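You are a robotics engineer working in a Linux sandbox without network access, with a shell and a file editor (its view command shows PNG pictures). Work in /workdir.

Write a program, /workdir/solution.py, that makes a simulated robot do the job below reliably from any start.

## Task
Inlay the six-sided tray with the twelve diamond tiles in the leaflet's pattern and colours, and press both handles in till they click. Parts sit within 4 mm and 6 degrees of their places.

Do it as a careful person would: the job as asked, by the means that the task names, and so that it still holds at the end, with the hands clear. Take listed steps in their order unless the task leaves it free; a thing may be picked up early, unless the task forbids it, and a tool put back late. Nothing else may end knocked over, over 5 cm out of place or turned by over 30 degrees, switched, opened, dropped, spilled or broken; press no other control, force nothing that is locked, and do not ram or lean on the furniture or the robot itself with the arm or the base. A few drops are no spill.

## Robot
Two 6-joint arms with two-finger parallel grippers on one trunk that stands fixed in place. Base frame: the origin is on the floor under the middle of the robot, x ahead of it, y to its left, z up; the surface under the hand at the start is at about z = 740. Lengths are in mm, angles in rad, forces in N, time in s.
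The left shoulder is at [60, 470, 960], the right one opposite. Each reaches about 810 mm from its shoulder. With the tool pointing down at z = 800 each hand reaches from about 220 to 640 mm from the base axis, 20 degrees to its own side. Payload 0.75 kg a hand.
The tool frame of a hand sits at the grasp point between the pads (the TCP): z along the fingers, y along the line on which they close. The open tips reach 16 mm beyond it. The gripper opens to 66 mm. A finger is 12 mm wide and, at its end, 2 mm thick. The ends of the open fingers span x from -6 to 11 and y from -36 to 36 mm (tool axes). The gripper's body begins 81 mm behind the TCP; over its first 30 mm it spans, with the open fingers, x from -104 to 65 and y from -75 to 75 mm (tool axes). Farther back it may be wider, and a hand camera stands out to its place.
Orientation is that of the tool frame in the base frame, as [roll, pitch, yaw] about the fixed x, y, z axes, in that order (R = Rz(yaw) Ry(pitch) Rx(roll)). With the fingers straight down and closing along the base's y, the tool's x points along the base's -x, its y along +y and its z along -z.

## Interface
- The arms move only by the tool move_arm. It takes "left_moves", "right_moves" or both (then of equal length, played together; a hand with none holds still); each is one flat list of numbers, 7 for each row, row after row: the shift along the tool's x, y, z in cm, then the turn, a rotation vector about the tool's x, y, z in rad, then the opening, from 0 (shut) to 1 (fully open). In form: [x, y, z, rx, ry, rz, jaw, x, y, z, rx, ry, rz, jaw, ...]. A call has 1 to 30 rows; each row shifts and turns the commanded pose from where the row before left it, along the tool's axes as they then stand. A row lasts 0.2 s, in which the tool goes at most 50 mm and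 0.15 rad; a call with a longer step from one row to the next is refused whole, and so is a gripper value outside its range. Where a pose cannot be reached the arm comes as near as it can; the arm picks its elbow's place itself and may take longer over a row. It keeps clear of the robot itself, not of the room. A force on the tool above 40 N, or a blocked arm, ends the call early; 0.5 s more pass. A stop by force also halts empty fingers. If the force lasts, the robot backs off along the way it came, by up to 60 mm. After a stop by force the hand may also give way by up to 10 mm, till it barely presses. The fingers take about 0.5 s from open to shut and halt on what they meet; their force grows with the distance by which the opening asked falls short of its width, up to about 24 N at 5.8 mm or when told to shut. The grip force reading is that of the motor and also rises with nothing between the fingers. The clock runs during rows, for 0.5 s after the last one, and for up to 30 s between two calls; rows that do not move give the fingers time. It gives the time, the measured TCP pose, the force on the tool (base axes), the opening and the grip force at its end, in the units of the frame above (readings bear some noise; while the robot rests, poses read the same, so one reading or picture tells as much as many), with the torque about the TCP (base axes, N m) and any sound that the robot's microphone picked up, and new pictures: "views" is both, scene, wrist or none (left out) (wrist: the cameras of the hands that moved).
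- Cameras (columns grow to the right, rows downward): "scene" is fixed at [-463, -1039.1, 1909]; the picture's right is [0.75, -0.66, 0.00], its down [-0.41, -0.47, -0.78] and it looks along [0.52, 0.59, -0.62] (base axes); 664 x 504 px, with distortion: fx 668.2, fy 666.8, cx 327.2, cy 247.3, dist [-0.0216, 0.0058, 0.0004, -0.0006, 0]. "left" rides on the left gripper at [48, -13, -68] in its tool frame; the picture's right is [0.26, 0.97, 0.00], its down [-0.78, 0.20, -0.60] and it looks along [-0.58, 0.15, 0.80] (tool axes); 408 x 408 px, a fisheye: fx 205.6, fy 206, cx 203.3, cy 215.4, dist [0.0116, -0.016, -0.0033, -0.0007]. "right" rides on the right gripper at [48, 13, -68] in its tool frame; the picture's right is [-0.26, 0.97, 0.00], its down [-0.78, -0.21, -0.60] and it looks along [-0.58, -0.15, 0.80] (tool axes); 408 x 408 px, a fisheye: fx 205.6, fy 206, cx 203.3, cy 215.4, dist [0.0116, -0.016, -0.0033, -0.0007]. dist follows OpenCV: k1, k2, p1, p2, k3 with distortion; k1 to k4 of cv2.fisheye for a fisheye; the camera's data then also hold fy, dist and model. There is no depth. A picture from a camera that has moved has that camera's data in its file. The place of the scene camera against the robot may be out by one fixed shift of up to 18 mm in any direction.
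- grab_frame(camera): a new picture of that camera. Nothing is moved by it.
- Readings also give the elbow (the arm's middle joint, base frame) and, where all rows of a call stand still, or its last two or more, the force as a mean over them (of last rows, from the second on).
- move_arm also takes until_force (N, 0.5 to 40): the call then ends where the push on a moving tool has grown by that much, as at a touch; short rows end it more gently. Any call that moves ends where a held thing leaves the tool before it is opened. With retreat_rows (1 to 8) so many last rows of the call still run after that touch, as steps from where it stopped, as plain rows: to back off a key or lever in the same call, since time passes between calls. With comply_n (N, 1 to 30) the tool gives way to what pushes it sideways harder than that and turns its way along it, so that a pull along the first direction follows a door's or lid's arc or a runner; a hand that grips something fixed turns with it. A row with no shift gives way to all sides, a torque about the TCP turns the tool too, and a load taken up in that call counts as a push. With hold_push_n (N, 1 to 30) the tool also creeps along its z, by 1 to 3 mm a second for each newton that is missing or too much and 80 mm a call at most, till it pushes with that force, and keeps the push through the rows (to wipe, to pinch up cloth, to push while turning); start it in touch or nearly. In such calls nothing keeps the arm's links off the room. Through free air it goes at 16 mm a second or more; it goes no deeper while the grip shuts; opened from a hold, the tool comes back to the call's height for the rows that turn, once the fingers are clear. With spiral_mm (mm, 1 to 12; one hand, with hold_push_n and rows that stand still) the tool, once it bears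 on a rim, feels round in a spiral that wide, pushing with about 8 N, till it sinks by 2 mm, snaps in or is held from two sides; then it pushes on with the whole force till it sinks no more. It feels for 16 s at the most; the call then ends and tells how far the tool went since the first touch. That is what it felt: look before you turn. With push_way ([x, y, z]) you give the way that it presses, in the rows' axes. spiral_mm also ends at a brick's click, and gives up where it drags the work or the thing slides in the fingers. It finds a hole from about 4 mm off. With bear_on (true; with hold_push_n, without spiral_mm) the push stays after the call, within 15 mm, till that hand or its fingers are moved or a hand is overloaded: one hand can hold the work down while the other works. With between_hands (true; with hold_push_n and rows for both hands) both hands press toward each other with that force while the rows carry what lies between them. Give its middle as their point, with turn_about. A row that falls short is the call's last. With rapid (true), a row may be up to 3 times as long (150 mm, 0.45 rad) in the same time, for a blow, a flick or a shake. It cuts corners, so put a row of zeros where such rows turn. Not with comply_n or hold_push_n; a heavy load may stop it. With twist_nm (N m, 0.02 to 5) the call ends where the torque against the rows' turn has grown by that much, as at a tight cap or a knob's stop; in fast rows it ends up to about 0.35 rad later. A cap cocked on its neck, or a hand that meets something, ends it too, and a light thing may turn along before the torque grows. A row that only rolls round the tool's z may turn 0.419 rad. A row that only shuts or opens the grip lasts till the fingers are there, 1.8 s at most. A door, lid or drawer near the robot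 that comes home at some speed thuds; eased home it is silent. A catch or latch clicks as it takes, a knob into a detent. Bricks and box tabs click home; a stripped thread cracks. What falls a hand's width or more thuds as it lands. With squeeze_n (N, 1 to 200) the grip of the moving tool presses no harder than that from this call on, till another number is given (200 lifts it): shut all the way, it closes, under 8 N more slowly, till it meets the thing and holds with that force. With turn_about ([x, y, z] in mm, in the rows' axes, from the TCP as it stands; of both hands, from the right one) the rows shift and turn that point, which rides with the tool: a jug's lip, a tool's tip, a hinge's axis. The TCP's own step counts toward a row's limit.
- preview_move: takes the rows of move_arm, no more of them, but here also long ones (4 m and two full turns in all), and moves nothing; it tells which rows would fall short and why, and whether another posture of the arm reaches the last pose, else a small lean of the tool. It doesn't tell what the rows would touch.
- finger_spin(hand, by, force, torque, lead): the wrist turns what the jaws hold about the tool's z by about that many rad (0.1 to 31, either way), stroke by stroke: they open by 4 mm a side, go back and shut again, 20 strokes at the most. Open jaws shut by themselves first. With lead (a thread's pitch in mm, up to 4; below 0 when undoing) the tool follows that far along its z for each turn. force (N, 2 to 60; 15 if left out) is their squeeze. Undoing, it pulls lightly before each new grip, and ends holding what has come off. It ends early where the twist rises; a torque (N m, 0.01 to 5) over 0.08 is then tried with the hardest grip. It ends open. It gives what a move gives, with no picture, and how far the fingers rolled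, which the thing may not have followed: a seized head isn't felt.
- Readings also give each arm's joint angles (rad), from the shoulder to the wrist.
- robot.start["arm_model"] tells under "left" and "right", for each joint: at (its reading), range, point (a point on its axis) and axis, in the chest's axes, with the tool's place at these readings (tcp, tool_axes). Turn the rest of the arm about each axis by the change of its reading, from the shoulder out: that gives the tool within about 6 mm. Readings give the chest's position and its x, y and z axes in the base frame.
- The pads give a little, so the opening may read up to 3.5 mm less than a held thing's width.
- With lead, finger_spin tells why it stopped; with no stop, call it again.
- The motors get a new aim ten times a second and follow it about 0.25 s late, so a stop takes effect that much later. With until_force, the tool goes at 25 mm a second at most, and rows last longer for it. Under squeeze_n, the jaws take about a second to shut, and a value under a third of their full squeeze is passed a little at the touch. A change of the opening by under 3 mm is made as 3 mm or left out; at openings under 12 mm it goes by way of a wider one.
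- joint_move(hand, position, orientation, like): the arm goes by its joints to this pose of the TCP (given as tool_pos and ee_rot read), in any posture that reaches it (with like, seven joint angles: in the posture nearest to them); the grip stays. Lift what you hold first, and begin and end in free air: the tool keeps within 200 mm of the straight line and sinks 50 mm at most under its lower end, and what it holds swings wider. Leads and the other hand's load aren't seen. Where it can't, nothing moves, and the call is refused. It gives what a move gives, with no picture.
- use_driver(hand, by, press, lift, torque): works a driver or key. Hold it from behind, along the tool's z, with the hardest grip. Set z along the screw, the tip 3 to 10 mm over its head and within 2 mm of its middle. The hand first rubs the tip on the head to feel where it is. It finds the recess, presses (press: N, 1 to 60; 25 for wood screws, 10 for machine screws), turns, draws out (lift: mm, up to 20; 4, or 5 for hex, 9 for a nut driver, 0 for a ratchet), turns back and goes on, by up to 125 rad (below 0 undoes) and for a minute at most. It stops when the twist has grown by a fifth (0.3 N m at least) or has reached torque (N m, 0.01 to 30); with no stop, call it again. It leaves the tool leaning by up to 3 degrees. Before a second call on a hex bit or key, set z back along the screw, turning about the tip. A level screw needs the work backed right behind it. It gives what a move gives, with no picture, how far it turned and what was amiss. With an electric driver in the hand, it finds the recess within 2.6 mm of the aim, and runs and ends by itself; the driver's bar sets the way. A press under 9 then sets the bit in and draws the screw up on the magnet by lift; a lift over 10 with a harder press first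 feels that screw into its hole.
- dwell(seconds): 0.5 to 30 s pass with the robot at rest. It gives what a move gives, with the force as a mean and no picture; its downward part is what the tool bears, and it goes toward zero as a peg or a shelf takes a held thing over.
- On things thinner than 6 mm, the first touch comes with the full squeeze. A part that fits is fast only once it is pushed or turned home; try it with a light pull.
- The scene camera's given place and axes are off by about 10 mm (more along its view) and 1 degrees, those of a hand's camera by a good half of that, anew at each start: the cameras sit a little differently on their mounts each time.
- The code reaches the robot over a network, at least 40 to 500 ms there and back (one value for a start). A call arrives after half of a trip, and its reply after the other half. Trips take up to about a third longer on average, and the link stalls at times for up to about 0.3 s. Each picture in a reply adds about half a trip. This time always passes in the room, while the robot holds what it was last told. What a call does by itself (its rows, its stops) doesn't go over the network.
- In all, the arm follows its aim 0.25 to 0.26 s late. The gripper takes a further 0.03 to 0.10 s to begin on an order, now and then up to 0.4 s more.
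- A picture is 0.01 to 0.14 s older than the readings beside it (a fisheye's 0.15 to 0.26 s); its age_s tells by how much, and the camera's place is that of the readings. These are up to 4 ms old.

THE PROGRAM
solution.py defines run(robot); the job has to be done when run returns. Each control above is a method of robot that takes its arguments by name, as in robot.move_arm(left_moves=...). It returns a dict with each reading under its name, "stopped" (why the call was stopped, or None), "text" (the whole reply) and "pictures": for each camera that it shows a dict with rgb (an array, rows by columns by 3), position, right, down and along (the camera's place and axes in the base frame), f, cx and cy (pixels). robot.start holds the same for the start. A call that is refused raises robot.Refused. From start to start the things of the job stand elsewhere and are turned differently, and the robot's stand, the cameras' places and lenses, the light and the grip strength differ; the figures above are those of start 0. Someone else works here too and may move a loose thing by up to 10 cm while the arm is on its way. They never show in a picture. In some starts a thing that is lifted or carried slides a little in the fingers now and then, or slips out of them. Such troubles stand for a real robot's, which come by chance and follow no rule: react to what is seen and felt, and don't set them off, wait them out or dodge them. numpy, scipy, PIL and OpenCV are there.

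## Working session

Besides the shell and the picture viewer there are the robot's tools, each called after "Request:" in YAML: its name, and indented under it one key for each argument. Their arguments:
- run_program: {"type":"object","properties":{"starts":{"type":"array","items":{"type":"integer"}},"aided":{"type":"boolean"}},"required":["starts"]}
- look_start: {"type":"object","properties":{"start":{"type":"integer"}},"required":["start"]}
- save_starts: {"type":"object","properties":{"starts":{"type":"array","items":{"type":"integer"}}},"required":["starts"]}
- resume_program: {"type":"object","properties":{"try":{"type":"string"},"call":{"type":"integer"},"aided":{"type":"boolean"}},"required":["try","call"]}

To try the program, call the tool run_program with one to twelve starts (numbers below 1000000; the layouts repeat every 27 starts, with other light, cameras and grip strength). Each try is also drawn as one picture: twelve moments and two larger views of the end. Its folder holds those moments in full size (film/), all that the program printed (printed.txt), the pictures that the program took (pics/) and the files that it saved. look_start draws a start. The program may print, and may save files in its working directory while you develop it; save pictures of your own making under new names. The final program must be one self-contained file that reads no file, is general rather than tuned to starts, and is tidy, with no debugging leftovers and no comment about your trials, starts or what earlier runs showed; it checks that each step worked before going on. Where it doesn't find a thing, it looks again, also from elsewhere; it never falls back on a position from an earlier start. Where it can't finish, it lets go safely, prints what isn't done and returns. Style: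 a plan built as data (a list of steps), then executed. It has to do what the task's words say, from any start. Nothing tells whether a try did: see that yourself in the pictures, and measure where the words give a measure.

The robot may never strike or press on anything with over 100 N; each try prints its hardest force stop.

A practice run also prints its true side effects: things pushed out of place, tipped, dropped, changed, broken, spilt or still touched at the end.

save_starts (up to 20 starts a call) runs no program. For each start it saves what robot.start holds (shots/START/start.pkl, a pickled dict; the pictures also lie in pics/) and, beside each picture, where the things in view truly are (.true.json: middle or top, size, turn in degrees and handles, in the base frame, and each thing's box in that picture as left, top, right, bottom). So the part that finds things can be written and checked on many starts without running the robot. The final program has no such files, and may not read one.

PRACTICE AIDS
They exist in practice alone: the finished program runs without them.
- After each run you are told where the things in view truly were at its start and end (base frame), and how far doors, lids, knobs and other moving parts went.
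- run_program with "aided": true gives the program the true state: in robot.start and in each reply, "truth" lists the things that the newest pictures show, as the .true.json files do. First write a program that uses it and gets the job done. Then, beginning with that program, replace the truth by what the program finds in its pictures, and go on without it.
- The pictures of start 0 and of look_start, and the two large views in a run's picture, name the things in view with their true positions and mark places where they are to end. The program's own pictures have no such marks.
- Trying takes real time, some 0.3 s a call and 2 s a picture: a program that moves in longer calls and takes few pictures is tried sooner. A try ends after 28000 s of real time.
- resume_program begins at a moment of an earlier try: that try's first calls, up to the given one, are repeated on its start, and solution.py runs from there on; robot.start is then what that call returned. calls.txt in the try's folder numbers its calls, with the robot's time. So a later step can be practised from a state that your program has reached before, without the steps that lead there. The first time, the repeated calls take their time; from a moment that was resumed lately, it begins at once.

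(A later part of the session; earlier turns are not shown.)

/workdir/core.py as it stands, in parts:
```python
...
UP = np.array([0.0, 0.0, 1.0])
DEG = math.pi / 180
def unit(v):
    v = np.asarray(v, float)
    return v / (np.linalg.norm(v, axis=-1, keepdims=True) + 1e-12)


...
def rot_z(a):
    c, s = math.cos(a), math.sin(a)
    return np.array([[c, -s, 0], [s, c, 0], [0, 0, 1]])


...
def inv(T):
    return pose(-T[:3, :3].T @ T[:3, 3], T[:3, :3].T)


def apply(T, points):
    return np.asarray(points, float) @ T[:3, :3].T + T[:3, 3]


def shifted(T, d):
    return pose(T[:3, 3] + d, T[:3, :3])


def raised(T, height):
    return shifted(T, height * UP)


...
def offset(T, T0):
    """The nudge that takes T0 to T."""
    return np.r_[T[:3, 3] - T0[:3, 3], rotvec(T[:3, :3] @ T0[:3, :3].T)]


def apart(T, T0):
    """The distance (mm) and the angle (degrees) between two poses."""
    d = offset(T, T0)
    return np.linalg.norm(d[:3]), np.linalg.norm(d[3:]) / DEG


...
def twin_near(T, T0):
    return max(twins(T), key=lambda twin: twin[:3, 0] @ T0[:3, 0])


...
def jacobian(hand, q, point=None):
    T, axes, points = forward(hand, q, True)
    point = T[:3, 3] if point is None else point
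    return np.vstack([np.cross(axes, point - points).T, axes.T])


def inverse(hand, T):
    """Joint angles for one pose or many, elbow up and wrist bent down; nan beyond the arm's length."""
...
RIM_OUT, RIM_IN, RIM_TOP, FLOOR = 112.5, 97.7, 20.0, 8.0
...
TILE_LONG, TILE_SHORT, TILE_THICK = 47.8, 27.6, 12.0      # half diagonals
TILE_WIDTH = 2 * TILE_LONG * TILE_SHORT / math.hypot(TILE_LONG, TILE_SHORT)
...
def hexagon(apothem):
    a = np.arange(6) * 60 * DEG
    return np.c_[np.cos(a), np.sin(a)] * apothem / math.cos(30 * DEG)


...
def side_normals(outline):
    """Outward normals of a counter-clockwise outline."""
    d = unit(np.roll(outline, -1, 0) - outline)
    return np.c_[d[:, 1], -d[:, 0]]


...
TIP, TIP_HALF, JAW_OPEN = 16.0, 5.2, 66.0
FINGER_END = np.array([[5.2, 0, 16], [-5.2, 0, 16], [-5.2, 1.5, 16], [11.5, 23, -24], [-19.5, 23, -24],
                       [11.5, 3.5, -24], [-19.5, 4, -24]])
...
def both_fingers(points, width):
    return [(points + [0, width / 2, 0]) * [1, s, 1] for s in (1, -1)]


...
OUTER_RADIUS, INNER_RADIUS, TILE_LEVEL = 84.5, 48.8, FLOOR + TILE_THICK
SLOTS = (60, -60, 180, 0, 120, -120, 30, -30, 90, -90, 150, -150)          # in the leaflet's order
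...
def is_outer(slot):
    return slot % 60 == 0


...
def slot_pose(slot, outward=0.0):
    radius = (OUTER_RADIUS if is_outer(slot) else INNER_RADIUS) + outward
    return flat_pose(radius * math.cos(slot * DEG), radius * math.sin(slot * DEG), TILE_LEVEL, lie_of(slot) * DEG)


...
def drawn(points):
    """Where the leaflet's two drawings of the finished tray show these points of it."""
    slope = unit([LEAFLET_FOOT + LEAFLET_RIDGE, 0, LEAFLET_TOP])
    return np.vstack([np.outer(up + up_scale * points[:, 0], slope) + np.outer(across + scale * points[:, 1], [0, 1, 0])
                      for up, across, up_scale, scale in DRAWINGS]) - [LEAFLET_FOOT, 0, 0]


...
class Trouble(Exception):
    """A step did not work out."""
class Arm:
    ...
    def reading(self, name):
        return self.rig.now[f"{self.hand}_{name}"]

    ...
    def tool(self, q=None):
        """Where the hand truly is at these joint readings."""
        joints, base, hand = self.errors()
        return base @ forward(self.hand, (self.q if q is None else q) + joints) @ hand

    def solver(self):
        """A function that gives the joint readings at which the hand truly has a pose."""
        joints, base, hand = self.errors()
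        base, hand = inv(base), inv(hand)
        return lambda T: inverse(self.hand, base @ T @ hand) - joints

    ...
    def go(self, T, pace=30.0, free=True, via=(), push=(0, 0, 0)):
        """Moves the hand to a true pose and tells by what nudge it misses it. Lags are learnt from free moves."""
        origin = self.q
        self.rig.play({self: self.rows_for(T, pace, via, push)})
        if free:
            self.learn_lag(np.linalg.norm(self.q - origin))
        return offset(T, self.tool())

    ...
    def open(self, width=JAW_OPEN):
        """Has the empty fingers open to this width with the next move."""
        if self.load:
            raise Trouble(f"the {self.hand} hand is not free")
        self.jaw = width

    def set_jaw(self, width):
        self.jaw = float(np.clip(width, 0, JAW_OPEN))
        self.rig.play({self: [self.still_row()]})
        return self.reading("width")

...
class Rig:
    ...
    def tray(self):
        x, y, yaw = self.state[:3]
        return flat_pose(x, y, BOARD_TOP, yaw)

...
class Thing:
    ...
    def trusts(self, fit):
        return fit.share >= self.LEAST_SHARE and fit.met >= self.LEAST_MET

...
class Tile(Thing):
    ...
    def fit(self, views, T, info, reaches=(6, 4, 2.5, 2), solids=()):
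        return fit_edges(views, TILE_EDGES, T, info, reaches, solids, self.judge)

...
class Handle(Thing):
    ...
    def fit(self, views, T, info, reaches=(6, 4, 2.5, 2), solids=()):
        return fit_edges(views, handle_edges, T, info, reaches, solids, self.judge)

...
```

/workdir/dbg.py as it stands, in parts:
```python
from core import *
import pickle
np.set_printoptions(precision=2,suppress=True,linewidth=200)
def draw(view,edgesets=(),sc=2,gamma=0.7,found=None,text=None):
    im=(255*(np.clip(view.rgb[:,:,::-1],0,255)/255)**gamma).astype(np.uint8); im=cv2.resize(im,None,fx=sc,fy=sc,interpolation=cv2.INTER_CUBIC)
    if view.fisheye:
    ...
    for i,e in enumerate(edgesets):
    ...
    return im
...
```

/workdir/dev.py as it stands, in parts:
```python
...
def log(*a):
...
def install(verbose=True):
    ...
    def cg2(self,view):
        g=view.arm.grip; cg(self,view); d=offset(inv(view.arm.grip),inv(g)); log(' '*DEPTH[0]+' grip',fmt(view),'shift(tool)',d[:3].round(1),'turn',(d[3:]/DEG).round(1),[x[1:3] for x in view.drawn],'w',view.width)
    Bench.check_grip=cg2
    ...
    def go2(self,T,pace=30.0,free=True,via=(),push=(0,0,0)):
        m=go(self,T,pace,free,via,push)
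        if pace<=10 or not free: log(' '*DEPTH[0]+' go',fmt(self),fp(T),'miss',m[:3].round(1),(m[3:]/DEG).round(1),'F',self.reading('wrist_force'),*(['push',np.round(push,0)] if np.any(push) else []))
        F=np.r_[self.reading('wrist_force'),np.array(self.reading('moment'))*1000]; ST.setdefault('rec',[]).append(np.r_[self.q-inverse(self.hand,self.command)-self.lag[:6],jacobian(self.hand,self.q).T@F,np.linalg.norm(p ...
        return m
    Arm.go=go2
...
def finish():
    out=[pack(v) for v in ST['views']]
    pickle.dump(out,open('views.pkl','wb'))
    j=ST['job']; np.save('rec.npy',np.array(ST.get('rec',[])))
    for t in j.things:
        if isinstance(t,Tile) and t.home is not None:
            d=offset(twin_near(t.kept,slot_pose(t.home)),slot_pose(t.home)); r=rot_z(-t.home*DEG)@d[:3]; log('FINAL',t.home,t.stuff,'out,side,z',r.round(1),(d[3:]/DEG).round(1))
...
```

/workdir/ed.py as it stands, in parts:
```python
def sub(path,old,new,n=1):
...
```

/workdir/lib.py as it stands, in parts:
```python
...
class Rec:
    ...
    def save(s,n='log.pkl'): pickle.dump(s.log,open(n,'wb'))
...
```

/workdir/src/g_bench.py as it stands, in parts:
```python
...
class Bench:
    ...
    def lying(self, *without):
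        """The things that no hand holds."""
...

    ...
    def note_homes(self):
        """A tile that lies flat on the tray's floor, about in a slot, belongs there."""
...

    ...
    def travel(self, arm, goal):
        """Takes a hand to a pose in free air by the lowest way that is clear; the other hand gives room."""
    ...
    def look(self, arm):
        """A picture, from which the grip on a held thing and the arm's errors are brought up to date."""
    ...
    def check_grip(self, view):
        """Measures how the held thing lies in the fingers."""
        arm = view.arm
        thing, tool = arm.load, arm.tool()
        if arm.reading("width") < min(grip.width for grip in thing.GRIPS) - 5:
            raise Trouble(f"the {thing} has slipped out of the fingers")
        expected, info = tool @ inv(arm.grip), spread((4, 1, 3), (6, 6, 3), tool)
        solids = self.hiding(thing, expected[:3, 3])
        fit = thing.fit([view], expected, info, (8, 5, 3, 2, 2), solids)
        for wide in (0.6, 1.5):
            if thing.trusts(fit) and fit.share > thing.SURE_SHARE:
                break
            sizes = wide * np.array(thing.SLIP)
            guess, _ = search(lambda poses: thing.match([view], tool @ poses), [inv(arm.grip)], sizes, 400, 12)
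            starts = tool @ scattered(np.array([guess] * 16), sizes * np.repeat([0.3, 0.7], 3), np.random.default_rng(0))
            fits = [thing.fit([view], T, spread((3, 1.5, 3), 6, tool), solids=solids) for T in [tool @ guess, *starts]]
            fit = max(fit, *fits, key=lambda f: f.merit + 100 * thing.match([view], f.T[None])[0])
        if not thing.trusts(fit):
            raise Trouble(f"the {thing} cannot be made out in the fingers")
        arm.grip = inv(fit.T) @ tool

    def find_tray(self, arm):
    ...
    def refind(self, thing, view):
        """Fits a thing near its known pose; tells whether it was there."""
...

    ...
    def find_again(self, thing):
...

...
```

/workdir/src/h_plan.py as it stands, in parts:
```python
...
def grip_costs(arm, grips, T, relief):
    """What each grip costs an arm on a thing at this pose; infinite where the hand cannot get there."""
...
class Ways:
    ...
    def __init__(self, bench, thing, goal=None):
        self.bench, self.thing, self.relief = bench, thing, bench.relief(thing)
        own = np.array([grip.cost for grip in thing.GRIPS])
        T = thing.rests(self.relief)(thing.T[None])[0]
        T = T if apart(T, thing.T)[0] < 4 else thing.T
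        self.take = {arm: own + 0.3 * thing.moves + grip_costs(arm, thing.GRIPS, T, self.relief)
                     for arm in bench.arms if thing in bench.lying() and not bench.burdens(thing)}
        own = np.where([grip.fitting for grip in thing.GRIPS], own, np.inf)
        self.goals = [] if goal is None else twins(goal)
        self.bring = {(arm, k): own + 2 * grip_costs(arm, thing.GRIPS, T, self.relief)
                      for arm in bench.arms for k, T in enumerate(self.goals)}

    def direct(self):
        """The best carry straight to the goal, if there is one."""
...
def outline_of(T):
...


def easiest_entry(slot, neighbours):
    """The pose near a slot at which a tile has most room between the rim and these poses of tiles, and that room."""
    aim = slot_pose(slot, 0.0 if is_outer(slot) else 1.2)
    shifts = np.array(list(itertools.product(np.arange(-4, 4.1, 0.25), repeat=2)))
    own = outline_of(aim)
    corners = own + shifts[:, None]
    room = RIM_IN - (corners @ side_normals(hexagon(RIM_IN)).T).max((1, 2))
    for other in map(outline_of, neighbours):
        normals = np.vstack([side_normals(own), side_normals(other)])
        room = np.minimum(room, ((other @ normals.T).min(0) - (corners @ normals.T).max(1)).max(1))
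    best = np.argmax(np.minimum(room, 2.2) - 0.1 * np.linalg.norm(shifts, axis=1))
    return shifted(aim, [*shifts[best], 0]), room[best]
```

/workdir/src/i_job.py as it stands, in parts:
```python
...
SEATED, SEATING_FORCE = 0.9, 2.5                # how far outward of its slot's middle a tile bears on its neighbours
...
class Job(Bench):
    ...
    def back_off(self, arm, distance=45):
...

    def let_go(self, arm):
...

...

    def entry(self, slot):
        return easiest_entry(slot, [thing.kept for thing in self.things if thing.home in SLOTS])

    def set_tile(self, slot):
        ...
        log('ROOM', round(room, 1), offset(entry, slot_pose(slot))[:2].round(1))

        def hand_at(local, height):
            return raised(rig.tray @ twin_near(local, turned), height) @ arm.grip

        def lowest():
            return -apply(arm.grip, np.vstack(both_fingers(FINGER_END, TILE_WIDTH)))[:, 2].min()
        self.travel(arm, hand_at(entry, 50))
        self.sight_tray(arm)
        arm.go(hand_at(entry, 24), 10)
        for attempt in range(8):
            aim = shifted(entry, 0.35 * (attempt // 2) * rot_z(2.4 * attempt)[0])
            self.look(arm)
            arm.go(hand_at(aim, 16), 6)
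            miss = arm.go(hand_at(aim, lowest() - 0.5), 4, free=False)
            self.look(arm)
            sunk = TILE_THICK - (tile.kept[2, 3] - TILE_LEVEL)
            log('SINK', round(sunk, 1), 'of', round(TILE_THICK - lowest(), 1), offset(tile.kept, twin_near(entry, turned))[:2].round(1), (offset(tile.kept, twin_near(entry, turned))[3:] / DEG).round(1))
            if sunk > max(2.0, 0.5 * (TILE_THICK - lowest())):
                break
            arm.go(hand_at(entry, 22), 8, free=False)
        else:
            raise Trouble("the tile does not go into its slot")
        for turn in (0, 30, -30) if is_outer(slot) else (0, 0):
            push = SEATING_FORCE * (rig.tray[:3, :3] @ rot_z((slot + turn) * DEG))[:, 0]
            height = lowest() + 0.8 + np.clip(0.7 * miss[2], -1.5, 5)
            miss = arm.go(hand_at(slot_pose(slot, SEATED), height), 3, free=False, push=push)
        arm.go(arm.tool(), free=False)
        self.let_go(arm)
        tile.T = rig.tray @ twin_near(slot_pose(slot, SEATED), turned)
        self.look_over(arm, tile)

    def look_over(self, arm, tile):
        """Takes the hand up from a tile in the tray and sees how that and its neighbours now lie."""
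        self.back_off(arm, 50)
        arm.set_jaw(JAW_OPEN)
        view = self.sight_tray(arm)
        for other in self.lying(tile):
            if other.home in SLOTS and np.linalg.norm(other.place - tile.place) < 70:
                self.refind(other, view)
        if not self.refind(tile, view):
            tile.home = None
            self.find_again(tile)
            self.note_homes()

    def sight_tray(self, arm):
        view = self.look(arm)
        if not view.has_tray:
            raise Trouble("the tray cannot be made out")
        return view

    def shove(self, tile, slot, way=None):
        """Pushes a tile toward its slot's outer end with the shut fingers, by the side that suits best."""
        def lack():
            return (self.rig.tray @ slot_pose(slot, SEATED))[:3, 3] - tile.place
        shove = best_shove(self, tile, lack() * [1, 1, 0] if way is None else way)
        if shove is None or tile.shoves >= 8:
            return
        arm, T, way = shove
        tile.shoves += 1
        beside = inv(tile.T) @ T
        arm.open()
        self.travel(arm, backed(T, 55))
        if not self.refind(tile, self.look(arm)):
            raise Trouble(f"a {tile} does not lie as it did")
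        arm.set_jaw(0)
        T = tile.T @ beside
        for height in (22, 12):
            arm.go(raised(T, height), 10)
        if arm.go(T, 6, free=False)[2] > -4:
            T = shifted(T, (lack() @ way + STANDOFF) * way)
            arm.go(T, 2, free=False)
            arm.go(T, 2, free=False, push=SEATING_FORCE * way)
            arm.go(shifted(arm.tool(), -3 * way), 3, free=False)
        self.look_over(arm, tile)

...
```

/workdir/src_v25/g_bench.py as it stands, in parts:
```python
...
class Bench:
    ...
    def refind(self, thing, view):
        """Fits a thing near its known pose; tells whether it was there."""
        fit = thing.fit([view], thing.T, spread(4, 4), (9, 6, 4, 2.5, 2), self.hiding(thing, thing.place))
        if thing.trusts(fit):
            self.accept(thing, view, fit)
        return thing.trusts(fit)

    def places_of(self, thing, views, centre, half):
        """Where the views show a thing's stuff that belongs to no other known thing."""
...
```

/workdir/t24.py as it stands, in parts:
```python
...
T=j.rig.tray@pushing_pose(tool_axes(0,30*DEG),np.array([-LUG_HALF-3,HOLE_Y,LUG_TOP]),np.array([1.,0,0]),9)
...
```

View /workdir/v/m.png

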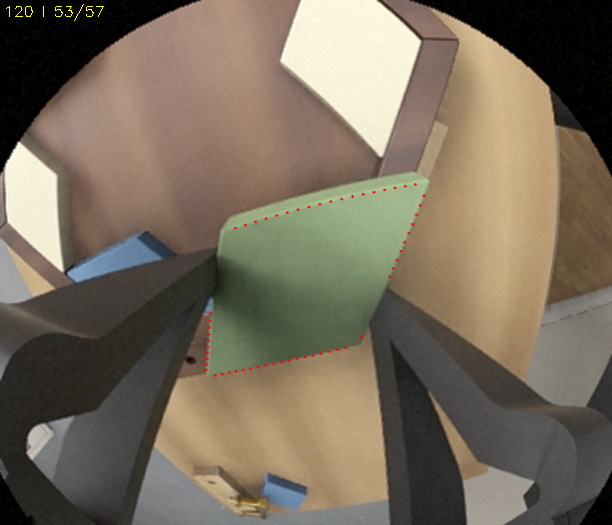

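```bash
cd /workdir && python - <<'E'
from ed import sub
sub('h_plan.py','''        self.bring = {(arm, k): own + 2 * grip_costs(arm, thing.GRIPS, T, self.relief)
                      for arm in bench.arms for k, T in enumerate(self.goals)}
''','''        self.bring = {(arm, k): own + 2 * grip_costs(arm, thing.GRIPS, T, self.relief)
                      for arm in bench.arms for k, T in enumerate(self.goals)
                      if isinstance(thing, Tile) or arm.side * (inv(bench.rig.tray) @ T)[1, 3] > 0}
''')
sub('h_plan.py','''def easiest_entry(slot, neighbours):
    """The pose near a slot at which a tile has most room between the rim and these poses of tiles, and that room."""
    aim = slot_pose(slot, 0.0 if is_outer(slot) else 1.2)
    shifts = np.array(list(itertools.product(np.arange(-4, 4.1, 0.25), repeat=2)))
    own = outline_of(aim)
    corners = own + shifts[:, None]
    room = RIM_IN - (corners @ side_normals(hexagon(RIM_IN)).T).max((1, 2))
    for other in map(outline_of, neighbours):
        normals = np.vstack([side_normals(own), side_normals(other)])
        room = np.minimum(room, ((other @ normals.T).min(0) - (corners @ normals.T).max(1)).max(1))
    best''','''def room_about(T, neighbours, shifts=np.zeros((1, 2))):
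    """The least gap to the rim and to these poses of tiles that a tile has at each shift from a pose in the tray."""
    own = outline_of(T)
    corners = own + shifts[:, None]
    room = RIM_IN - (corners @ side_normals(hexagon(RIM_IN)).T).max((1, 2))
    for other in map(outline_of, neighbours):
        normals = np.vstack([side_normals(own), side_normals(other)])
        room = np.minimum(room, ((other @ normals.T).min(0) - (corners @ normals.T).max(1)).max(1))
    return room


def easiest_entry(slot, neighbours):
    """The pose near a slot at which a tile has most room, and that room."""
    aim = slot_pose(slot, 0.0 if is_outer(slot) else 1.2)
    shifts = np.array(list(itertools.product(np.arange(-4, 4.1, 0.25), repeat=2)))
    room = room_about(aim, neighbours, shifts)
    best''')
sub('i_job.py','''    def entry(self, slot):
        return easiest_entry(slot, [thing.kept for thing in self.things if thing.home in SLOTS])
''','''    def laid(self, *without):
        """The poses, in the tray, of the tiles that lie in their slots."""
        return [thing.kept for thing in self.lying(*without) if thing.home in SLOTS]

    def entry(self, slot):
        return easiest_entry(slot, self.laid())
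''')
s=open('src/i_job.py').read()
a=s.index("        def lowest():"); b=s.index("    def shove(self, tile")
s=s[:a]+'''        def lowest():
            return -apply(arm.grip, np.vstack(both_fingers(FINGER_END, TILE_WIDTH)))[:, 2].min()

        def sunk():
            return TILE_LEVEL + TILE_THICK - (inv(rig.tray) @ arm.tool() @ inv(arm.grip))[2, 3]

        def seat(miss):
            """Tells False if the tile rides up instead."""
            for turn in (0, 30, -30) if is_outer(slot) else (0, 0):
                way = (rig.tray[:3, :3] @ rot_z((slot + turn) * DEG))[:, 0]
                height = lowest() + 0.5 + np.clip(0.6 * miss[2], -1.5, 5)
                miss = arm.go(hand_at(slot_pose(slot, SEATED), height), 3, free=False, push=SEATING_FORCE * way)
                if sunk() < 1.2 or miss[:3] @ way < -4.5:
                    return False
            arm.go(arm.tool(), free=False)
            return True
        self.travel(arm, hand_at(entry, 50))
        self.sight_tray(arm)
        arm.go(hand_at(entry, 24), 10)
        rode_up = False
        for attempt in range(8):
            aim = shifted(entry, 0.35 * (attempt // 2) * rot_z(2.4 * attempt)[0])
            self.look(arm)
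            arm.go(hand_at(aim, 16), 6)
            miss = arm.go(hand_at(aim, lowest() - 0.5), 4, free=False)
            self.look(arm)
            log('SINK', round(sunk(), 1), 'of', round(TILE_THICK - lowest(), 1), offset(tile.kept, twin_near(entry, turned))[:2].round(1), (offset(tile.kept, twin_near(entry, turned))[3:] / DEG).round(1))
            if sunk() > max(2.0, 0.5 * (TILE_THICK - lowest())):
                if rode_up or seat(miss):
                    break
                rode_up = True
            arm.go(hand_at(entry, 24), 8, free=False, via=[raised(arm.tool(), 4)])
        else:
            raise Trouble("the tile does not go into its slot")
        self.let_go(arm)
        tile.T = rig.tray @ twin_near(entry if rode_up else slot_pose(slot, SEATED), turned)
        self.look_over(arm, tile)

    def look_over(self, arm, tile):
        """Takes the hand up from a tile in the tray and sees how that and its neighbours now lie."""
        self.back_off(arm, 50)
        arm.set_jaw(JAW_OPEN)
        view = self.sight_tray(arm)
        for other in self.lying(tile):
            if other.home in SLOTS and np.linalg.norm(other.place - tile.place) < 70:
                self.refind(other, view)
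        if not self.refind(tile, view) or room_about(tile.kept, self.laid(tile))[0] < -3.5:
            tile.home = None
            self.find_again(tile)
            self.note_homes()

    def sight_tray(self, arm):
        """A look that shows the tray, from where the hand is or else from a little way off."""
        here = arm.tool()
        inward = unit((self.rig.tray - here)[:3, 3] * [1, 1, 0])
        for aside in (None, 45, -45):
            if aside:
                arm.go(shifted(here, aside * inward + 25 * UP), 20)
            view = self.look(arm)
            if view.has_tray:
                return view
        raise Trouble("the tray cannot be made out")

'''+s[b:]
open('src/i_job.py','w').write(s)
sub('i_job.py','''        for height in (22, 12):
            self.sight_tray(arm)
            arm.go(aim(-2, 0, height), 10)
        self.sight_tray(arm)
''','''        self.sight_tray(arm)
        for height in (22, 12):
            arm.go(aim(-2, 0, height), 10)
            self.look(arm)
''')
sub('i_job.py','''            view = self.sight_tray(arm)
            eye, at''','''            view = self.look(arm)
            eye, at''')
sub('g_bench.py','''        fit = thing.fit([view], expected, info, (8, 5, 3, 2, 2), solids)
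''','''        fit = first = thing.fit([view], expected, info, (8, 5, 3, 2, 2), solids)
''')
sub('g_bench.py','''        if not thing.trusts(fit):
            raise Trouble(f"the {thing} cannot be made out in the fingers")
        arm.grip = inv(fit.T) @ tool
''','''        if thing.trusts(fit):
            arm.grip = inv(fit.T) @ tool
        elif first.share < 0.6 or np.greater(apart(first.T, expected), (2.5, 4)).any():
            raise Trouble(f"the {thing} cannot be made out in the fingers")
''')
s=open('dev.py').read()
s=s.replace("""        m=go(self,T,pace,free,via,push)
""","""        q0,c0,lag0,t0=self.q.copy(),inverse(self.hand,self.command),self.lag.copy(),self.rig.now['clock']; qg=self.solver()(T)
        m=go(self,T,pace,free,via,push)
        ST.setdefault('lagrec',[]).append(dict(hand=self.hand,free=free,pace=pace,via=len(via),push=np.array(push),q0=q0,c0=c0,qg=qg,q1=self.q.copy(),c1=inverse(self.hand,self.command),way=self.way.copy(),lag=lag0,effort=self.effort.copy(),t0=t0,t1=self.rig.now['clock'],miss=m,load=bool(self.load),F=np.r_[self.reading('wrist_force'),self.reading('moment')]))
""")
s=s.replace("""        F=np.r_[self.reading('wrist_force'),np.array(self.reading('moment'))*1000]; ST.setdefault('rec',[]).append(np.r_[self.q-inverse(self.hand,self.command)-self.lag[:6],jacobian(self.hand,self.q).T@F,np.linalg.norm(push)])
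""","")
s=s.replace("np.save('rec.npy',np.array(ST.get('rec',[])))","pickle.dump(ST.get('lagrec',[]),open('lagrec.pkl','wb'))")
s=s.replace("[x[1:3] for x in view.drawn],'w'","view.drawn[0][1:3],len(view.drawn),max(x[1:3] for x in view.drawn),'w'")
open('dev.py','w').write(s)
E
./build.sh; cat t24.py; cat solution.py
```

```text
from fake import *
import time
for s in range(27):
    x=[t for t in truth(s) if t['name']=='six-sided tray'][0]['centre']; pull=x[0]-BEST_PLACE if x[0]>NEAR_ENOUGH else 0
    j=make(s,pull); out=[]
    j.things=[t for t in j.things if isinstance(t,Handle)]; H=list(j.things)
    for slot in SLOTS:
        t=Tile(j.rig,'blue',j.rig.tray@slot_pose(slot,-2)); t.home=slot; j.things.append(t)
        if is_outer(slot) and s in(0,2,7,15,9):
            for turn in(30,-30):
                b=best_shove(j,t,rot_z((slot+turn)*DEG)[:,0]); 
                if b is None or b[2]@rot_z((slot+turn)*DEG)[:,0]<.9: out.append(f'NOSHOVE{slot}{turn:+}')
                elif abs(slot)<=60: out.append(f"{slot}{turn:+}:{b[0].hand[0]}{math.acos(-b[1][2,2])/DEG:.0f}/{abs(b[1][:3,1]@b[2]):.1f}")
    for side in(1,-1):
        ways=[Ways(j,h,raised(j.rig.tray@lug_pose(side),4)) for h in H]; h=max(ways,key=lambda w:w.thing.place[1]*side)
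        c=h.direct(); r=None if c else h.relay()
        out.append(f"D{c.cost:.1f}" if c else f"R{r.cost:.1f}" if r else 'NONE')
    print(s,x[:2],' '.join(out))
j.things=[t for t in j.things if isinstance(t,Tile)]+[Handle(j.rig,'brass',j.rig.tray@lug_pose(s)) for s in(1,-1)]
T=j.rig.tray@pushing_pose(tool_axes(0,30*DEG),np.array([-LUG_HALF-3,HOLE_Y,LUG_TOP]),np.array([1.,0,0]),9)
print([j.relief().clearance(pose((dx,0,0))@T[None],[p]).round(1) for dx in(0,4) for p in hand_parts(0)])
import sys; sys.path.insert(0,'/workdir')
from dev import *
run=wrapped(full)
```

```bash
cd /workdir && time python t24.py 2>&1 | awk '{print $1,$2,$3,$(NF-1),$NF}' | head -28 | paste - - -
```

```text
0 [545.0, 25.0] R1.1 D0.7	1 [595.0, 25.0] R1.1 R1.2	2 [495.0, -25.0] R1.5 D1.1
3 [595.0, 75.0] D0.6 R1.8	4 [595.0, 25.0] D0.4 D1.1	5 [545.0, -25.0] R1.4 R1.1
6 [495.0, -25.0] D1.2 D1.4	7 [445.0, 125.0] R1.0 D0.7	8 [595.0, 75.0] R1.0 R3.0
9 [495.0, 75.0] R1.6 R1.3	10 [495.0, -25.0] R1.9 D0.6	11 [495.0, 75.0] R1.4 R3.5
12 [495.0, 75.0] R2.9 D0.5	13 [495.0, 75.0] R1.9 D1.4	14 [495.0, -25.0] R1.4 R3.1
15 [495.0, 75.0] D0.7 R2.1	16 [495.0, 75.0] R1.3 D0.6	17 [495.0, -75.0] R2.1 R3.0
18 [495.0, -25.0] R3.0 D1.1	19 [495.0, -25.0] R1.5 R1.2	20 [495.0, 25.0] D1.3 D0.6
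21 [545.0, 25.0] D0.6 D1.2	22 [495.0, 75.0] R2.9 R1.5	23 [495.0, -25.0] D1.2 D1.5
24 [595.0, -25.0] D0.6 D1.2	25 [545.0, -75.0] D0.6 D0.6	26 [495.0, -25.0] D1.0 R1.3
[array([11.8]), array([8.3]), array([41.3]), array([8.3]), array([41.3])]		
real	0m34.162s
user	0m33.407s
sys	0m0.524s
```

Request:
run_program:
  starts: [8,3,14,12]
  aided: true

```text
start 8: the program ran to its end; ended at 1565 s after 714 calls; force stops 0; side effects: none; picture: runs/029_start8/film.png
truly, at the start (base frame, mm): cream diamond tile middle [422.0, 341.0, 761.0], turned 74.0 degrees; cream diamond tile middle [661.0, -122.0, 761.0], turned 162.0 degrees; cream diamond tile middle [548.0, 427.0, 761.0], turned -88.0 degrees; cream diamond tile middle [540.0, -275.0, 761.0], turned 83.0 degrees; green diamond tile middle [538.0, -157.0, 761.0], turned -95.0 degrees; green diamond tile middle [626.0, 307.0, 761.0], turned -88.0 degrees; green diamond tile middle [648.0, -246.0, 761.0], turned -147.0 degrees; green diamond tile middle [443.0, 473.0, 761.0], turned -52.0 degrees; blue diamond tile middle [656.0, 498.0, 761.0], turned 87.0 degrees; blue diamond tile middle [434.0, -156.0, 761.0], turned 164.0 degrees; blue diamond tile middle [538.0, 307.0, 761.0], turned -86.0 degrees; blue diamond tile middle [430.0, -283.0, 761.0], turned -121.0 degrees; brass handle middle [680.0, 292.0, 762.0], turned 176.0 degrees; brass handle middle [757.0, -264.0, 756.0], turned 3.0 degrees; inlay carrying board middle [575.0, 75.0, 753.0], turned -90.0 degrees; six-sided tray middle [595.0, 75.0, 765.0], turned -90.0 degrees
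truly, at the end (base frame, mm): cream diamond tile middle [680.0, 74.0, 769.0], turned -89.0 degrees; cream diamond tile middle [599.0, 24.0, 769.0], turned 92.0 degrees; cream diamond tile middle [515.0, 70.0, 769.0], turned 92.0 degrees; cream diamond tile middle [596.0, 120.0, 769.0], turned -89.0 degrees; green diamond tile middle [640.0, -1.0, 769.0], turned -148.0 degrees; green diamond tile middle [638.0, 97.0, 769.0], turned -148.0 degrees; green diamond tile middle [557.0, 47.0, 769.0], turned -148.0 degrees; green diamond tile middle [554.0, 143.0, 769.0], turned 31.0 degrees; blue diamond tile middle [558.0, -1.0, 769.0], turned -29.0 degrees; blue diamond tile middle [640.0, 49.0, 769.0], turned 151.0 degrees; blue diamond tile middle [637.0, 146.0, 769.0], turned -29.0 degrees; blue diamond tile middle [556.0, 95.0, 769.0], turned -29.0 degrees; brass handle middle [596.0, 196.0, 789.0], turned 91.0 degrees; brass handle middle [603.0, -53.0, 789.0], turned -88.0 degrees
DONE []

start 3: the program ran to its end; ended at 2171 s after 892 calls; force stops 0; side effects: none; picture: runs/029_start3/film.png
truly, at the start (base frame, mm): cream diamond tile middle [418.0, 305.0, 761.0], turned 123.0 degrees; cream diamond tile middle [626.0, -157.0, 761.0], turned -95.0 degrees; cream diamond tile middle [548.0, 427.0, 761.0], turned -88.0 degrees; cream diamond tile middle [544.0, -300.0, 761.0], turned 80.0 degrees; green diamond tile middle [551.0, -131.0, 761.0], turned 90.0 degrees; green diamond tile middle [626.0, 307.0, 761.0], turned -88.0 degrees; green diamond tile middle [622.0, -307.0, 761.0], turned 90.0 degrees; green diamond tile middle [460.0, 427.0, 761.0], turned -86.0 degrees; blue diamond tile middle [636.0, 427.0, 761.0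], turned -88.0 degrees; blue diamond tile middle [435.0, -144.0, 761.0], turned 83.0 degrees; blue diamond tile middle [538.0, 307.0, 761.0], turned -86.0 degrees; blue diamond tile middle [460.0, -277.0, 761.0], turned -95.0 degrees; brass handle middle [710.0, 405.0, 781.0], turned 0.0 degrees; brass handle middle [756.0, -218.0, 758.0], turned 2.0 degrees; inlay carrying board middle [575.0, 75.0, 753.0], turned -90.0 degrees; six-sided tray middle [595.0, 75.0, 765.0], turned -90.0 degrees
truly, at the end (base frame, mm): cream diamond tile middle [683.0, 71.0, 769.0], turned -90.0 degrees; cream diamond tile middle [599.0, 23.0, 769.0], turned -90.0 degrees; cream diamond tile middle [517.0, 72.0, 769.0], turned 90.0 degrees; cream diamond tile middle [600.0, 119.0, 769.0], turned 90.0 degrees; green diamond tile middle [558.0, 48.0, 769.0], turned 30.0 degrees; green diamond tile middle [558.0, 143.0, 769.0], turned -150.0 degrees; green diamond tile middle [640.0, -2.0, 769.0], turned -150.0 degrees; green diamond tile middle [641.0, 95.0, 769.0], turned 30.0 degrees; blue diamond tile middle [558.0, 0.0, 769.0], turned 150.0 degrees; blue diamond tile middle [641.0, 47.0, 769.0], turned 150.0 degrees; blue diamond tile middle [641.0, 145.0, 769.0], turned 150.0 degrees; blue diamond tile middle [558.0, 95.0, 769.0], turned 150.0 degrees; brass handle middle [602.0, 196.0, 789.0], turned -91.0 degrees; brass handle middle [776.0, -216.0, 747.0], turned 180.0 degrees
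press the right handle in: no brass part can be brought to its place
press the right handle in: no brass part can be brought to its place
press the right handle in: no brass part can be brought to its place
press the right handle in: no brass part can be brought to its place
press the right handle in: no brass part can be brought to its place
press the right handle in: no brass part can be brought to its place
press the right handle in: no brass part can be brought to its place
press the right handle in: no brass part can be brought to its place
press the right handle in: no brass part can be brought to its place
UNDONE ['press the right handle in']

start 14: the program ran to its end; ended at 2327 s after 962 calls; force stops 0; side effects: none; picture: runs/029_start14/film.png
truly, at the start (base frame, mm): cream diamond tile middle [307.0, 197.0, 761.0], turned -57.0 degrees; cream diamond tile middle [526.0, -257.0, 761.0], turned -95.0 degrees; cream diamond tile middle [448.0, 327.0, 761.0], turned -88.0 degrees; cream diamond tile middle [448.0, -377.0, 761.0], turned -93.0 degrees; green diamond tile middle [438.0, -257.0, 761.0], turned -95.0 degrees; green diamond tile middle [526.0, 207.0, 761.0], turned -88.0 degrees; green diamond tile middle [536.0, -377.0, 761.0], turned -93.0 degrees; green diamond tile middle [341.0, 325.0, 761.0], turned 174.0 degrees; blue diamond tile middle [536.0, 327.0, 761.0], turned -88.0 degrees; blue diamond tile middle [350.0, -257.0, 761.0], turned -93.0 degrees; blue diamond tile middle [438.0, 207.0, 761.0], turned -86.0 degrees; blue diamond tile middle [349.0, -464.0, 758.0], turned 38.0 degrees; brass handle middle [679.0, 383.0, 747.0], turned 176.0 degrees; brass handle middle [658.0, -317.0, 758.0], turned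 7.0 degrees; six-sided tray middle [495.0, -25.0, 765.0], turned -90.0 degrees; inlay carrying board middle [475.0, -25.0, 753.0], turned -90.0 degrees
truly, at the end (base frame, mm): cream diamond tile middle [496.0, -73.0, 769.0], turned 90.0 degrees; cream diamond tile middle [580.0, -26.0, 769.0], turned -90.0 degrees; cream diamond tile middle [496.0, 23.0, 769.0], turned 91.0 degrees; cream diamond tile middle [410.0, -26.0, 769.0], turned 90.0 degrees; green diamond tile middle [537.0, -99.0, 769.0], turned 30.0 degrees; green diamond tile middle [453.0, 48.0, 769.0], turned 30.0 degrees; green diamond tile middle [538.0, -2.0, 769.0], turned 30.0 degrees; green diamond tile middle [453.0, -51.0, 769.0], turned -150.0 degrees; blue diamond tile middle [453.0, 0.0, 769.0], turned 151.0 degrees; blue diamond tile middle [453.0, -99.0, 769.0], turned 150.0 degrees; blue diamond tile middle [538.0, 47.0, 769.0], turned 150.0 degrees; blue diamond tile middle [538.0, -50.0, 769.0], turned 150.0 degrees; brass handle middle [495.0, 99.0, 789.0], turned 90.0 degrees; brass handle middle [495.0, -150.0, 789.0], turned -90.0 degrees
lay the tile at -30 degrees: a pose is beyond the right arm's reach
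empty the hands: a pose is beyond the right arm's reach
empty the hands: a pose is beyond the right arm's reach
empty the hands: a pose is beyond the right arm's reach
find the loose things again: the right hand is not free
lay the tile at -30 degrees: the right hand is not free
press the left handle in: the handle has turned too far in the fingers
press the left handle in: a move was stopped: stopped in row 10 (left hand): the held thing left the tool; the commanded pose is now the measured one
press the left handle in: the handle does not stand on its lug
press the left handle in: the handle does not stand on its lug
press the right handle in: a move was stopped: stopped in row 10 (right hand): the held thing left the tool; the commanded pose is now the measured one
DONE []

start 12: the program ran to its end; ended at 1965 s after 888 calls; force stops 0; side effects: none; picture: runs/029_start12/film.png
truly, at the start (base frame, mm): cream diamond tile middle [326.0, 369.0, 761.0], turned -71.0 degrees; cream diamond tile middle [526.0, -157.0, 761.0], turned -95.0 degrees; cream diamond tile middle [455.0, 469.0, 761.0], turned -100.0 degrees; cream diamond tile middle [452.0, -342.0, 761.0], turned 88.0 degrees; green diamond tile middle [438.0, -157.0, 761.0], turned -95.0 degrees; green diamond tile middle [526.0, 307.0, 761.0], turned -88.0 degrees; green diamond tile middle [536.0, -277.0, 761.0], turned -93.0 degrees; green diamond tile middle [343.0, 495.0, 761.0], turned -155.0 degrees; blue diamond tile middle [549.0, 423.0, 761.0], turned 116.0 degrees; blue diamond tile middle [309.0, -149.0, 761.0], turned 59.0 degrees; blue diamond tile middle [438.0, 307.0, 761.0], turned -86.0 degrees; blue diamond tile middle [363.0, -340.0, 761.0], turned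 -76.0 degrees; brass handle middle [656.0, 398.0, 756.0], turned 0.0 degrees; brass handle middle [637.0, -209.0, 778.0], turned 3.0 degrees; six-sided tray middle [495.0, 75.0, 765.0], turned -90.0 degrees; inlay carrying board middle [475.0, 75.0, 753.0], turned -90.0 degrees
truly, at the end (base frame, mm): cream diamond tile middle [581.0, 76.0, 769.0], turned 90.0 degrees; cream diamond tile middle [497.0, 27.0, 769.0], turned -90.0 degrees; cream diamond tile middle [412.0, 76.0, 769.0], turned 90.0 degrees; cream diamond tile middle [497.0, 124.0, 769.0], turned -90.0 degrees; green diamond tile middle [539.0, 3.0, 769.0], turned -150.0 degrees; green diamond tile middle [455.0, 149.0, 769.0], turned 30.0 degrees; green diamond tile middle [455.0, 51.0, 769.0], turned 30.0 degrees; green diamond tile middle [539.0, 100.0, 769.0], turned 30.0 degrees; blue diamond tile middle [538.0, 149.0, 769.0], turned 150.0 degrees; blue diamond tile middle [539.0, 52.0, 769.0], turned -30.0 degrees; blue diamond tile middle [454.0, 3.0, 769.0], turned -30.0 degrees; blue diamond tile middle [455.0, 100.0, 769.0], turned 149.0 degrees; brass handle middle [496.0, -49.0, 789.0], turned -90.0 degrees; brass handle middle [496.0, 200.0, 789.0], turned -90.0 degrees
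lay the tile at -60 degrees: a pose is beyond the right arm's reach
lay the tile at -60 degrees: a pose is beyond the right arm's reach
lay the tile at -60 degrees: a pose is beyond the left arm's reach
press the left handle in: the handle has turned too far in the fingers
DONE []
```

```bash
cd /workdir && grep -h CPU runs/029*/log.txt; awk '$1>=60 && $1<=330' runs/029_start3/log.txt | cut -c1-190 | grep -v -E 'set_jaw|tray view' | head -60
```

```text
1965 CPU 82 RSS 350504
2327 CPU 83 RSS 392780
2171 CPU 78 RSS 331668
1565 CPU 49 RSS 346284
81  > study  brass(578.1,78.7,755.0 y0.4 t0.0) [740.1, -217.3, 765.0] [view10 view11 view12 view13 view14 view15]
92   < locate  = fit(747.4,-212.3,760.4 y87.1 t50.7) 75/118 
92  < study  = True [1.0s]
92  > study  brass(578.1,78.7,755.0 y0.4 t0.0) [722.1, 442.7, 765.0] [view10 view11 view12 view13 view14 view15]
103   < locate  = fit(708.4,410.7,797.6 y-90.2 t2.8) 113/163 
103  < study  = True [1.2s]
103 CHECKPOINT draw_board call 43
103 > draw_board 
103  > clear_away  []
103  < clear_away  = False 
118   go L (551.6,195.9,807.7 y-179.6 t10.0) miss [-1.1 -0.3 -6.6] [ 0.2  0.6 -0. ] F [1.1, 0.1, 0.1]
120   go L (551.6,195.9,797.7 y-179.6 t10.0) miss [-2.1  1.5 -2.1] [0.5 0.7 0.1] F [-0.2, -0.8, 0.4]
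122   go L (551.6,195.9,783.7 y-179.6 t10.0) miss [ 0.9 -1.2  1.9] [-0.2 -0.  -0.2] F [-0.8, 1.8, 1.3]
128   go R (547.0,-38.6,807.1 y-179.6 t35.0) miss [-0.2 -1.8 -3. ] [-0.6  0.1 -0. ] F [1.6, -0.1, 1.1]
130   go R (547.0,-38.6,797.1 y-179.6 t35.0) miss [1.4 0.9 1.1] [ 0.1 -0.4  0.1] F [-2.2, -2.9, 1.3]
132   go R (547.0,-38.6,783.1 y-179.6 t35.0) miss [-0.2 -1.4 -3.1] [-0.4  0.3 -0.3] F [-0.3, -1.3, 0.7]
137 HAUL [3.4 3.2] [1.0, 1.0] [[-6.6, 0.8, -1.5], [-6.8, 1.2, -1.4]] [[12.7, -6.5, -5.1], [12.1, 8.4, -5.5]]
139 HAUL [6.3 6. ] [3.0, 3.0] [[-7.0, 1.2, -3.4], [-7.2, 1.2, -3.0]] [[13.3, -6.7, -4.2], [11.7, 8.2, -4.6]]
141 HAUL [8.9 8.7] [4.0, 5.0] [[-7.1, 1.0, -4.2], [-7.3, 1.7, -3.5]] [[12.9, -4.3, -3.0], [11.9, 5.5, -4.1]]
144 HAUL [14.1 13.7] [5.0, 5.0] [[-4.6, 1.3, -5.4], [-5.0, 1.4, -3.6]] [[11.4, -2.1, -1.8], [10.1, 3.3, -1.1]]
146 HAUL [17.7 17.7] [6.0, 7.0] [[-6.0, 1.2, -5.1], [-6.0, 1.5, -4.1]] [[14.2, -2.7, -0.9], [12.7, 6.4, -2.3]]
148 HAUL [23.9 23.6] [7.0, 7.0] [[-3.8, 1.3, -5.3], [-4.0, 1.9, -3.4]] [[13.6, -2.4, -2.1], [10.3, 0.0, -2.1]]
150 HAUL [28.2 28.3] [8.0, 8.0] [[-5.5, 1.4, -5.8], [-5.3, 1.9, -3.7]] [[14.1, -1.5, -3.5], [11.4, 1.8, -0.8]]
152 HAUL [34.9 34.7] [8.0, 9.0] [[-3.3, 0.6, -5.2], [-3.5, 1.0, -2.8]] [[16.1, -4.2, -1.9], [11.0, 0.8, -0.5]]
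154 HAUL [41.3 41.2] [9.0, 9.0] [[-3.4, 0.9, -5.3], [-3.5, 1.0, -2.3]] [[12.5, 0.4, -1.7], [11.8, 1.4, -1.8]]
157 HAUL [47.5 47.7] [9.0, 10.0] [[-3.7, 0.8, -4.4], [-3.5, 1.3, -2.2]] [[14.6, -0.7, -1.4], [14.6, 2.3, -1.8]]
159 HAUL [55.  55.4] [9.0, 10.0] [[-2.6, 0.8, -3.9], [-2.2, 1.2, -2.1]] [[15.9, -2.5, -1.6], [11.3, -0.1, -1.1]]
161 HAUL [61.7 62.1] [10.0, 10.0] [[-3.2, 0.8, -3.9], [-2.8, 0.7, -1.3]] [[15.1, -0.4, -2.1], [12.9, 0.9, -1.0]]
163 HAUL [69.8 70.3] [10.0, 10.0] [[-2.0, 0.6, -4.2], [-1.4, 0.4, -1.4]] [[12.0, 1.1, -2.4], [13.1, 1.7, -0.8]]
166 HAUL [77.8 78.3] [10.0, 10.0] [[-1.9, 0.5, -4.4], [-1.5, 0.5, -1.7]] [[13.7, -0.3, -0.6], [14.3, 3.1, -1.5]]
168 HAUL [86.1 86.6] [10.0, 9.0] [[-1.7, 0.5, -4.1], [-1.2, 0.6, -2.0]] [[12.2, 1.3, -2.1], [12.4, 0.3, -1.9]]
170 HAUL [94.1 94.1] [10.0, 9.0] [[-2.0, 0.2, -4.4], [-2.0, 0.1, -1.5]] [[14.0, -1.4, -0.7], [12.6, 3.1, -2.2]]
172 HAUL [102.1 101.9] [10.0, 9.0] [[-1.9, 0.7, -4.7], [-2.2, 0.6, -1.8]] [[12.1, 0.6, -1.3], [12.3, 2.6, -2.7]]
174 HAUL [109.9 110.1] [10.0, 9.0] [[-2.0, 0.8, -5.2], [-1.8, 0.5, -1.8]] [[12.8, -0.2, -1.1], [12.5, 3.0, -2.2]]
176 HAUL [117.6 117.9] [10.0, 9.0] [[-2.3, 0.8, -5.2], [-2.0, 0.5, -2.1]] [[13.0, 0.5, -1.3], [12.0, -0.6, -3.0]]
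178 HAUL [118.7 119.1] [11.0, 10.0] [[-4.6, 1.0, -3.5], [-4.2, 0.6, -1.9]] [[11.7, 0.7, 4.9], [12.3, 1.9, 2.6]]
180 HAUL [120.7 120.8] [11.0, 10.0] [[-2.5, 0.8, -3.1], [-2.4, 0.3, -2.0]] [[13.1, 2.4, 3.6], [11.1, -2.5, 2.1]]
189  > find_tray  L
199   < spot_tray  = [(483.7,77.6,753.5 y0.3 t1.2) 0.86] 
199  < find_tray  = view24 
199  > survey 
230   > study  brass(461.3,79.8,755.0 y0.5 t0.0) [599.3, 440.8, 765.0] [view25 view26 view27 view28 view29 view30]
242    < locate  = fit(595.8,410.0,796.5 y91.1 t0.8) 111/127 
242   < study  = True [1.2s]
242   > study  brass(461.3,79.8,755.0 y0.5 t0.0) [713.3, -240.2, 765.0] [view25 view26 view27 view28 view29 view30]
253    < locate  = fit(718.4,-210.8,748.4 y-90.2 t89.3) 135/178 
253   < study  = True 
253 > lay_tile  60
253  > set_tile  60
253   > fetch 
253    > clear_away  []
253    < clear_away  = False 
253    > pick  <0.35 blue(435.5,310.8,767.0 y92.0 t0.0) L w48/60 c0.01 tool-tilt5 ->(522.9,153.6,783.0 y-29.5 t0.0)>
263      refind view35 blue(435.2,311.1,767.0 y92.4 t0.2) True (72, 72) [-0.2  0.3  0. ] [0.  0.2 0.4]
267      refind view36 blue(435.3,311.0,766.9 y92.2 t0.2) True (72, 72) [ 0.1 -0.1 -0.2] [ 0.1 -0.  -0.2]
268      go L (436.1,309.8,785.6 y-57.8 t5.2) miss [-1.6  0.6 -0.9] [0.2 0.2 0.2] F [-2.1, 0.8, 1.8]
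270      go L (436.1,309.8,777.6 y-57.8 t5.2) miss [ 0.9 -0.3  0.5] [ 0.  -0.2  0.1] F [0.3, 0.3, 0.9]
275    < pick  = True 
275   < fetch  = <0.35 blue(435.3,311.0,766.9 y92.2 t0.2) L w48/60 c0.01 tool-tilt5 ->(522.9,153.6,783.0 y-29.5 t0.0)> 
275 ROOM 2.4 [-1.  -1.8]
```

Request:
look_start:
  start: 3

```text
clock: 0.0
left_tool_pos: [374.7, 185.1, 1006.0]
left_ee_rot: [3.128, -0.015, 3.138]
left_wrist_force: [0.5, -0.1, -0.5]
left_moment: [0.0, 0.03, -0.03]
left_width: 66.1
left_grasp_force: 0.0
left_joint angles: [0.737, 0.244, 0.0, 1.429, 0.0, 1.489, 0.731]
left_elbow: [157.0, 381.9, 1237.1]
right_tool_pos: [327.9, -713.8, 1007.0]
right_ee_rot: [3.124, -0.021, 3.138]
right_wrist_force: [-0.1, -0.1, -0.5]
right_moment: [-0.04, -0.01, -0.03]
right_width: 66.1
right_grasp_force: 0.1
right_joint angles: [-0.738, 0.042, 0.0, 1.698, 0.0, 1.429, -0.737]
right_elbow: [113.0, -518.1, 1257.0]
chest position: [0.0, -0.1, 959.9]
chest axes: [[1.0, 0.0, 0.0], [0.0, 1.0, 0.0], [0.0, 0.0, 1.0]]
pictures: runs/030_start3/pics/000_scene.png, runs/030_start3/pics/000_right.png, runs/030_start3/pics/000_left.png
```

```bash
cd /workdir && df -h . | tail -1; du -sh runs; sed -n 184,257p src/f_find.py; python show.py 029_start3 16,17,33,34 1.0
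```

```text
/dev/vda        252G  5.4G   76G   7% /
3.7G	runs
def handle_grips():
    grips = []
    for turn, lean, back in itertools.product(range(-130, 131, 10), range(-20, 41, 10), (0, math.pi)):
        R = rot_x(turn * DEG) @ tool_axes(back, lean * DEG)
        for depth, x in itertools.product((3.5, 5.5, 10.0), (0, 20, -20)):
            shallow = max(0.0, 6 - depth + TIP_HALF * math.sin(abs(lean) * DEG))
            if shallow < 4 and (x == 0 or depth == 5.5):
                grips.append(Grip(grip_pose(R, np.array([x, 0, 0]), rot_x(turn * DEG) @ -UP, depth), 12.0, 24,
                                  0.3 * (lean / 30) ** 2 + 0.1 * shallow + abs(x) / 50, abs(turn) >= 40 and x == 0))
    for turn, side, x, back in itertools.product(range(30, 181, 10), (1, -1), (HOLE_X, -HOLE_X), (1, -1)):
        R = rot_x(side * turn * DEG) @ tool_axes(back * math.pi / 2, 0)
        across = rot_x(side * math.pi / 2) @ -UP
        if 60 <= turn <= 120:
            T = grip_pose(R, np.array([x, 0, -16.5 - (90 - turn) / 12]), across, 5.0)
            grips.append(Grip(T, 2 * POST_RADIUS, 22, 0.6 + 0.3 * ((turn - 90) / 30) ** 2, False))
        for way, depth in ((R[:, 2], 5.0), (across, 6.2)):
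            grips.append(Grip(grip_pose(R, np.array([x, 0, -28.5]), way, depth), 2 * COLLAR_RADIUS, 26, 2.0, False))
    return grips


class Handle(Thing):
    BALLS = np.array([(x, 0, 0, BAR_RADIUS + 0.4) for x in np.linspace(-46, 46, 24)] + [
        (x, 0, -z, radius) for x in (-HOLE_X, HOLE_X) for z, radius in
        [(z, POST_RADIUS) for z in range(6, 25, 4)] + [(28, COLLAR_RADIUS), (33, PEG_RADIUS), (36, PEG_RADIUS)]])
    POINTS, RADII, INSIDE = BALLS[:, :3], BALLS[:, 3], BALLS[:24, :3]
    SPINES = [(np.c_[np.linspace(-49, 49, 13), np.zeros((13, 2))], 0, BAR_RADIUS, 0.22),
              (np.array([(x, 0, -z) for x in (-HOLE_X, HOLE_X) for z in (11, 17, 23)]), 2, POST_RADIUS, 0.16),
              (np.array([(x, 0, -28.5) for x in (-HOLE_X, HOLE_X)]), 2, COLLAR_RADIUS, 0.07)]
    BEYOND = np.array([(s * (BAR_HALF + d), 0, 0) for s in (1, -1) for d in (3.5, 5)])
    LYING, SEEDS = pose((0, 0, 6.2), rot_x(91.5 * DEG)), (18, 0.05, 90)
    LEAST_MET, LEAST_SHARE, SURE_SHARE = 50, 0.52, 0.75
    SLIP = (6, 1, 5, 22, 12, 3)
    GRIPS = handle_grips()

    def __str__(self):
        return "handle"

    def parts(self):
        return [apply(self.T, part[::3]) for part in HANDLE_PARTS]

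    def faces(self):
        return [at_height(hexagon(r * 0.95), r) + p for p, r in zip(apply(self.T, self.POINTS), self.RADII)]

    def solids(self):
        return [placed(prism(rectangle(-BAR_HALF, BAR_HALF, -BAR_RADIUS, BAR_RADIUS), -BAR_RADIUS, BAR_RADIUS), self.T)] + [
            placed(prism(hexagon(COLLAR_RADIUS) + [x, 0], -COLLAR_DEPTH, 0), self.T) for x in (-HOLE_X, HOLE_X)]

    def match(self, views, poses):
        """How well each pose puts brass on the handle's rods and none beside them."""
        total = -0.1 * agreement(views, "brass", carried(poses, self.BEYOND))
        for view, (spine, axis, radius, weight) in itertools.product(views, self.SPINES):
            middle = carried(poses, spine)
            across = unit(np.cross(poses[:, None, :3, axis], middle - view.T[:3, 3]))
            for sign, reach in ((1, radius - 1.8), (-1, radius + 2.5)):
                total += sign * weight * agreement([view], "brass", np.hstack([middle + reach * across, middle - reach * across]))
        return total / len(views)

    @staticmethod
    def judge(view, edges, inner, outer):
        brass = view.evidence("brass")
        is_peg = edges[:, EDGE, None] >= FIRST_PEG
        return np.where(is_peg, 0.8, 0.6 + 0.4 * view.sample(inner, brass)) * (0.6 - 0.4 * view.sample(outer, brass))

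    def fit(self, views, T, info, reaches=(6, 4, 2.5, 2), solids=()):
        return fit_edges(views, handle_edges, T, info, reaches, solids, self.judge)

    def guesses(self, views, place, relief):
        """The poses near a place that suit the colours in the views best, standing, leaning or lying."""
        def rate(poses):
            return self.match(views, poses)
        found = [search(rate, [pose(place, rot_z(yaw * DEG) @ rot_x(roll * DEG)) for yaw in range(first, first + 180, 12)],
                        (16, 16, 0, 2, 2, 8), 300, 7, self.rests(relief)) for roll in (0, 60, 90, 125) for first in (-45, 135)]
        found = [search(rate, [T], (3, 3, 4, 6, 6, 3), 200, 9) for T, _ in sorted(found, key=lambda f: -f[1])[:3]]
        return [T for T, rating in sorted(found, key=lambda f: -f[1]) if rating > max(f[1] for f in found) - 0.04]
```

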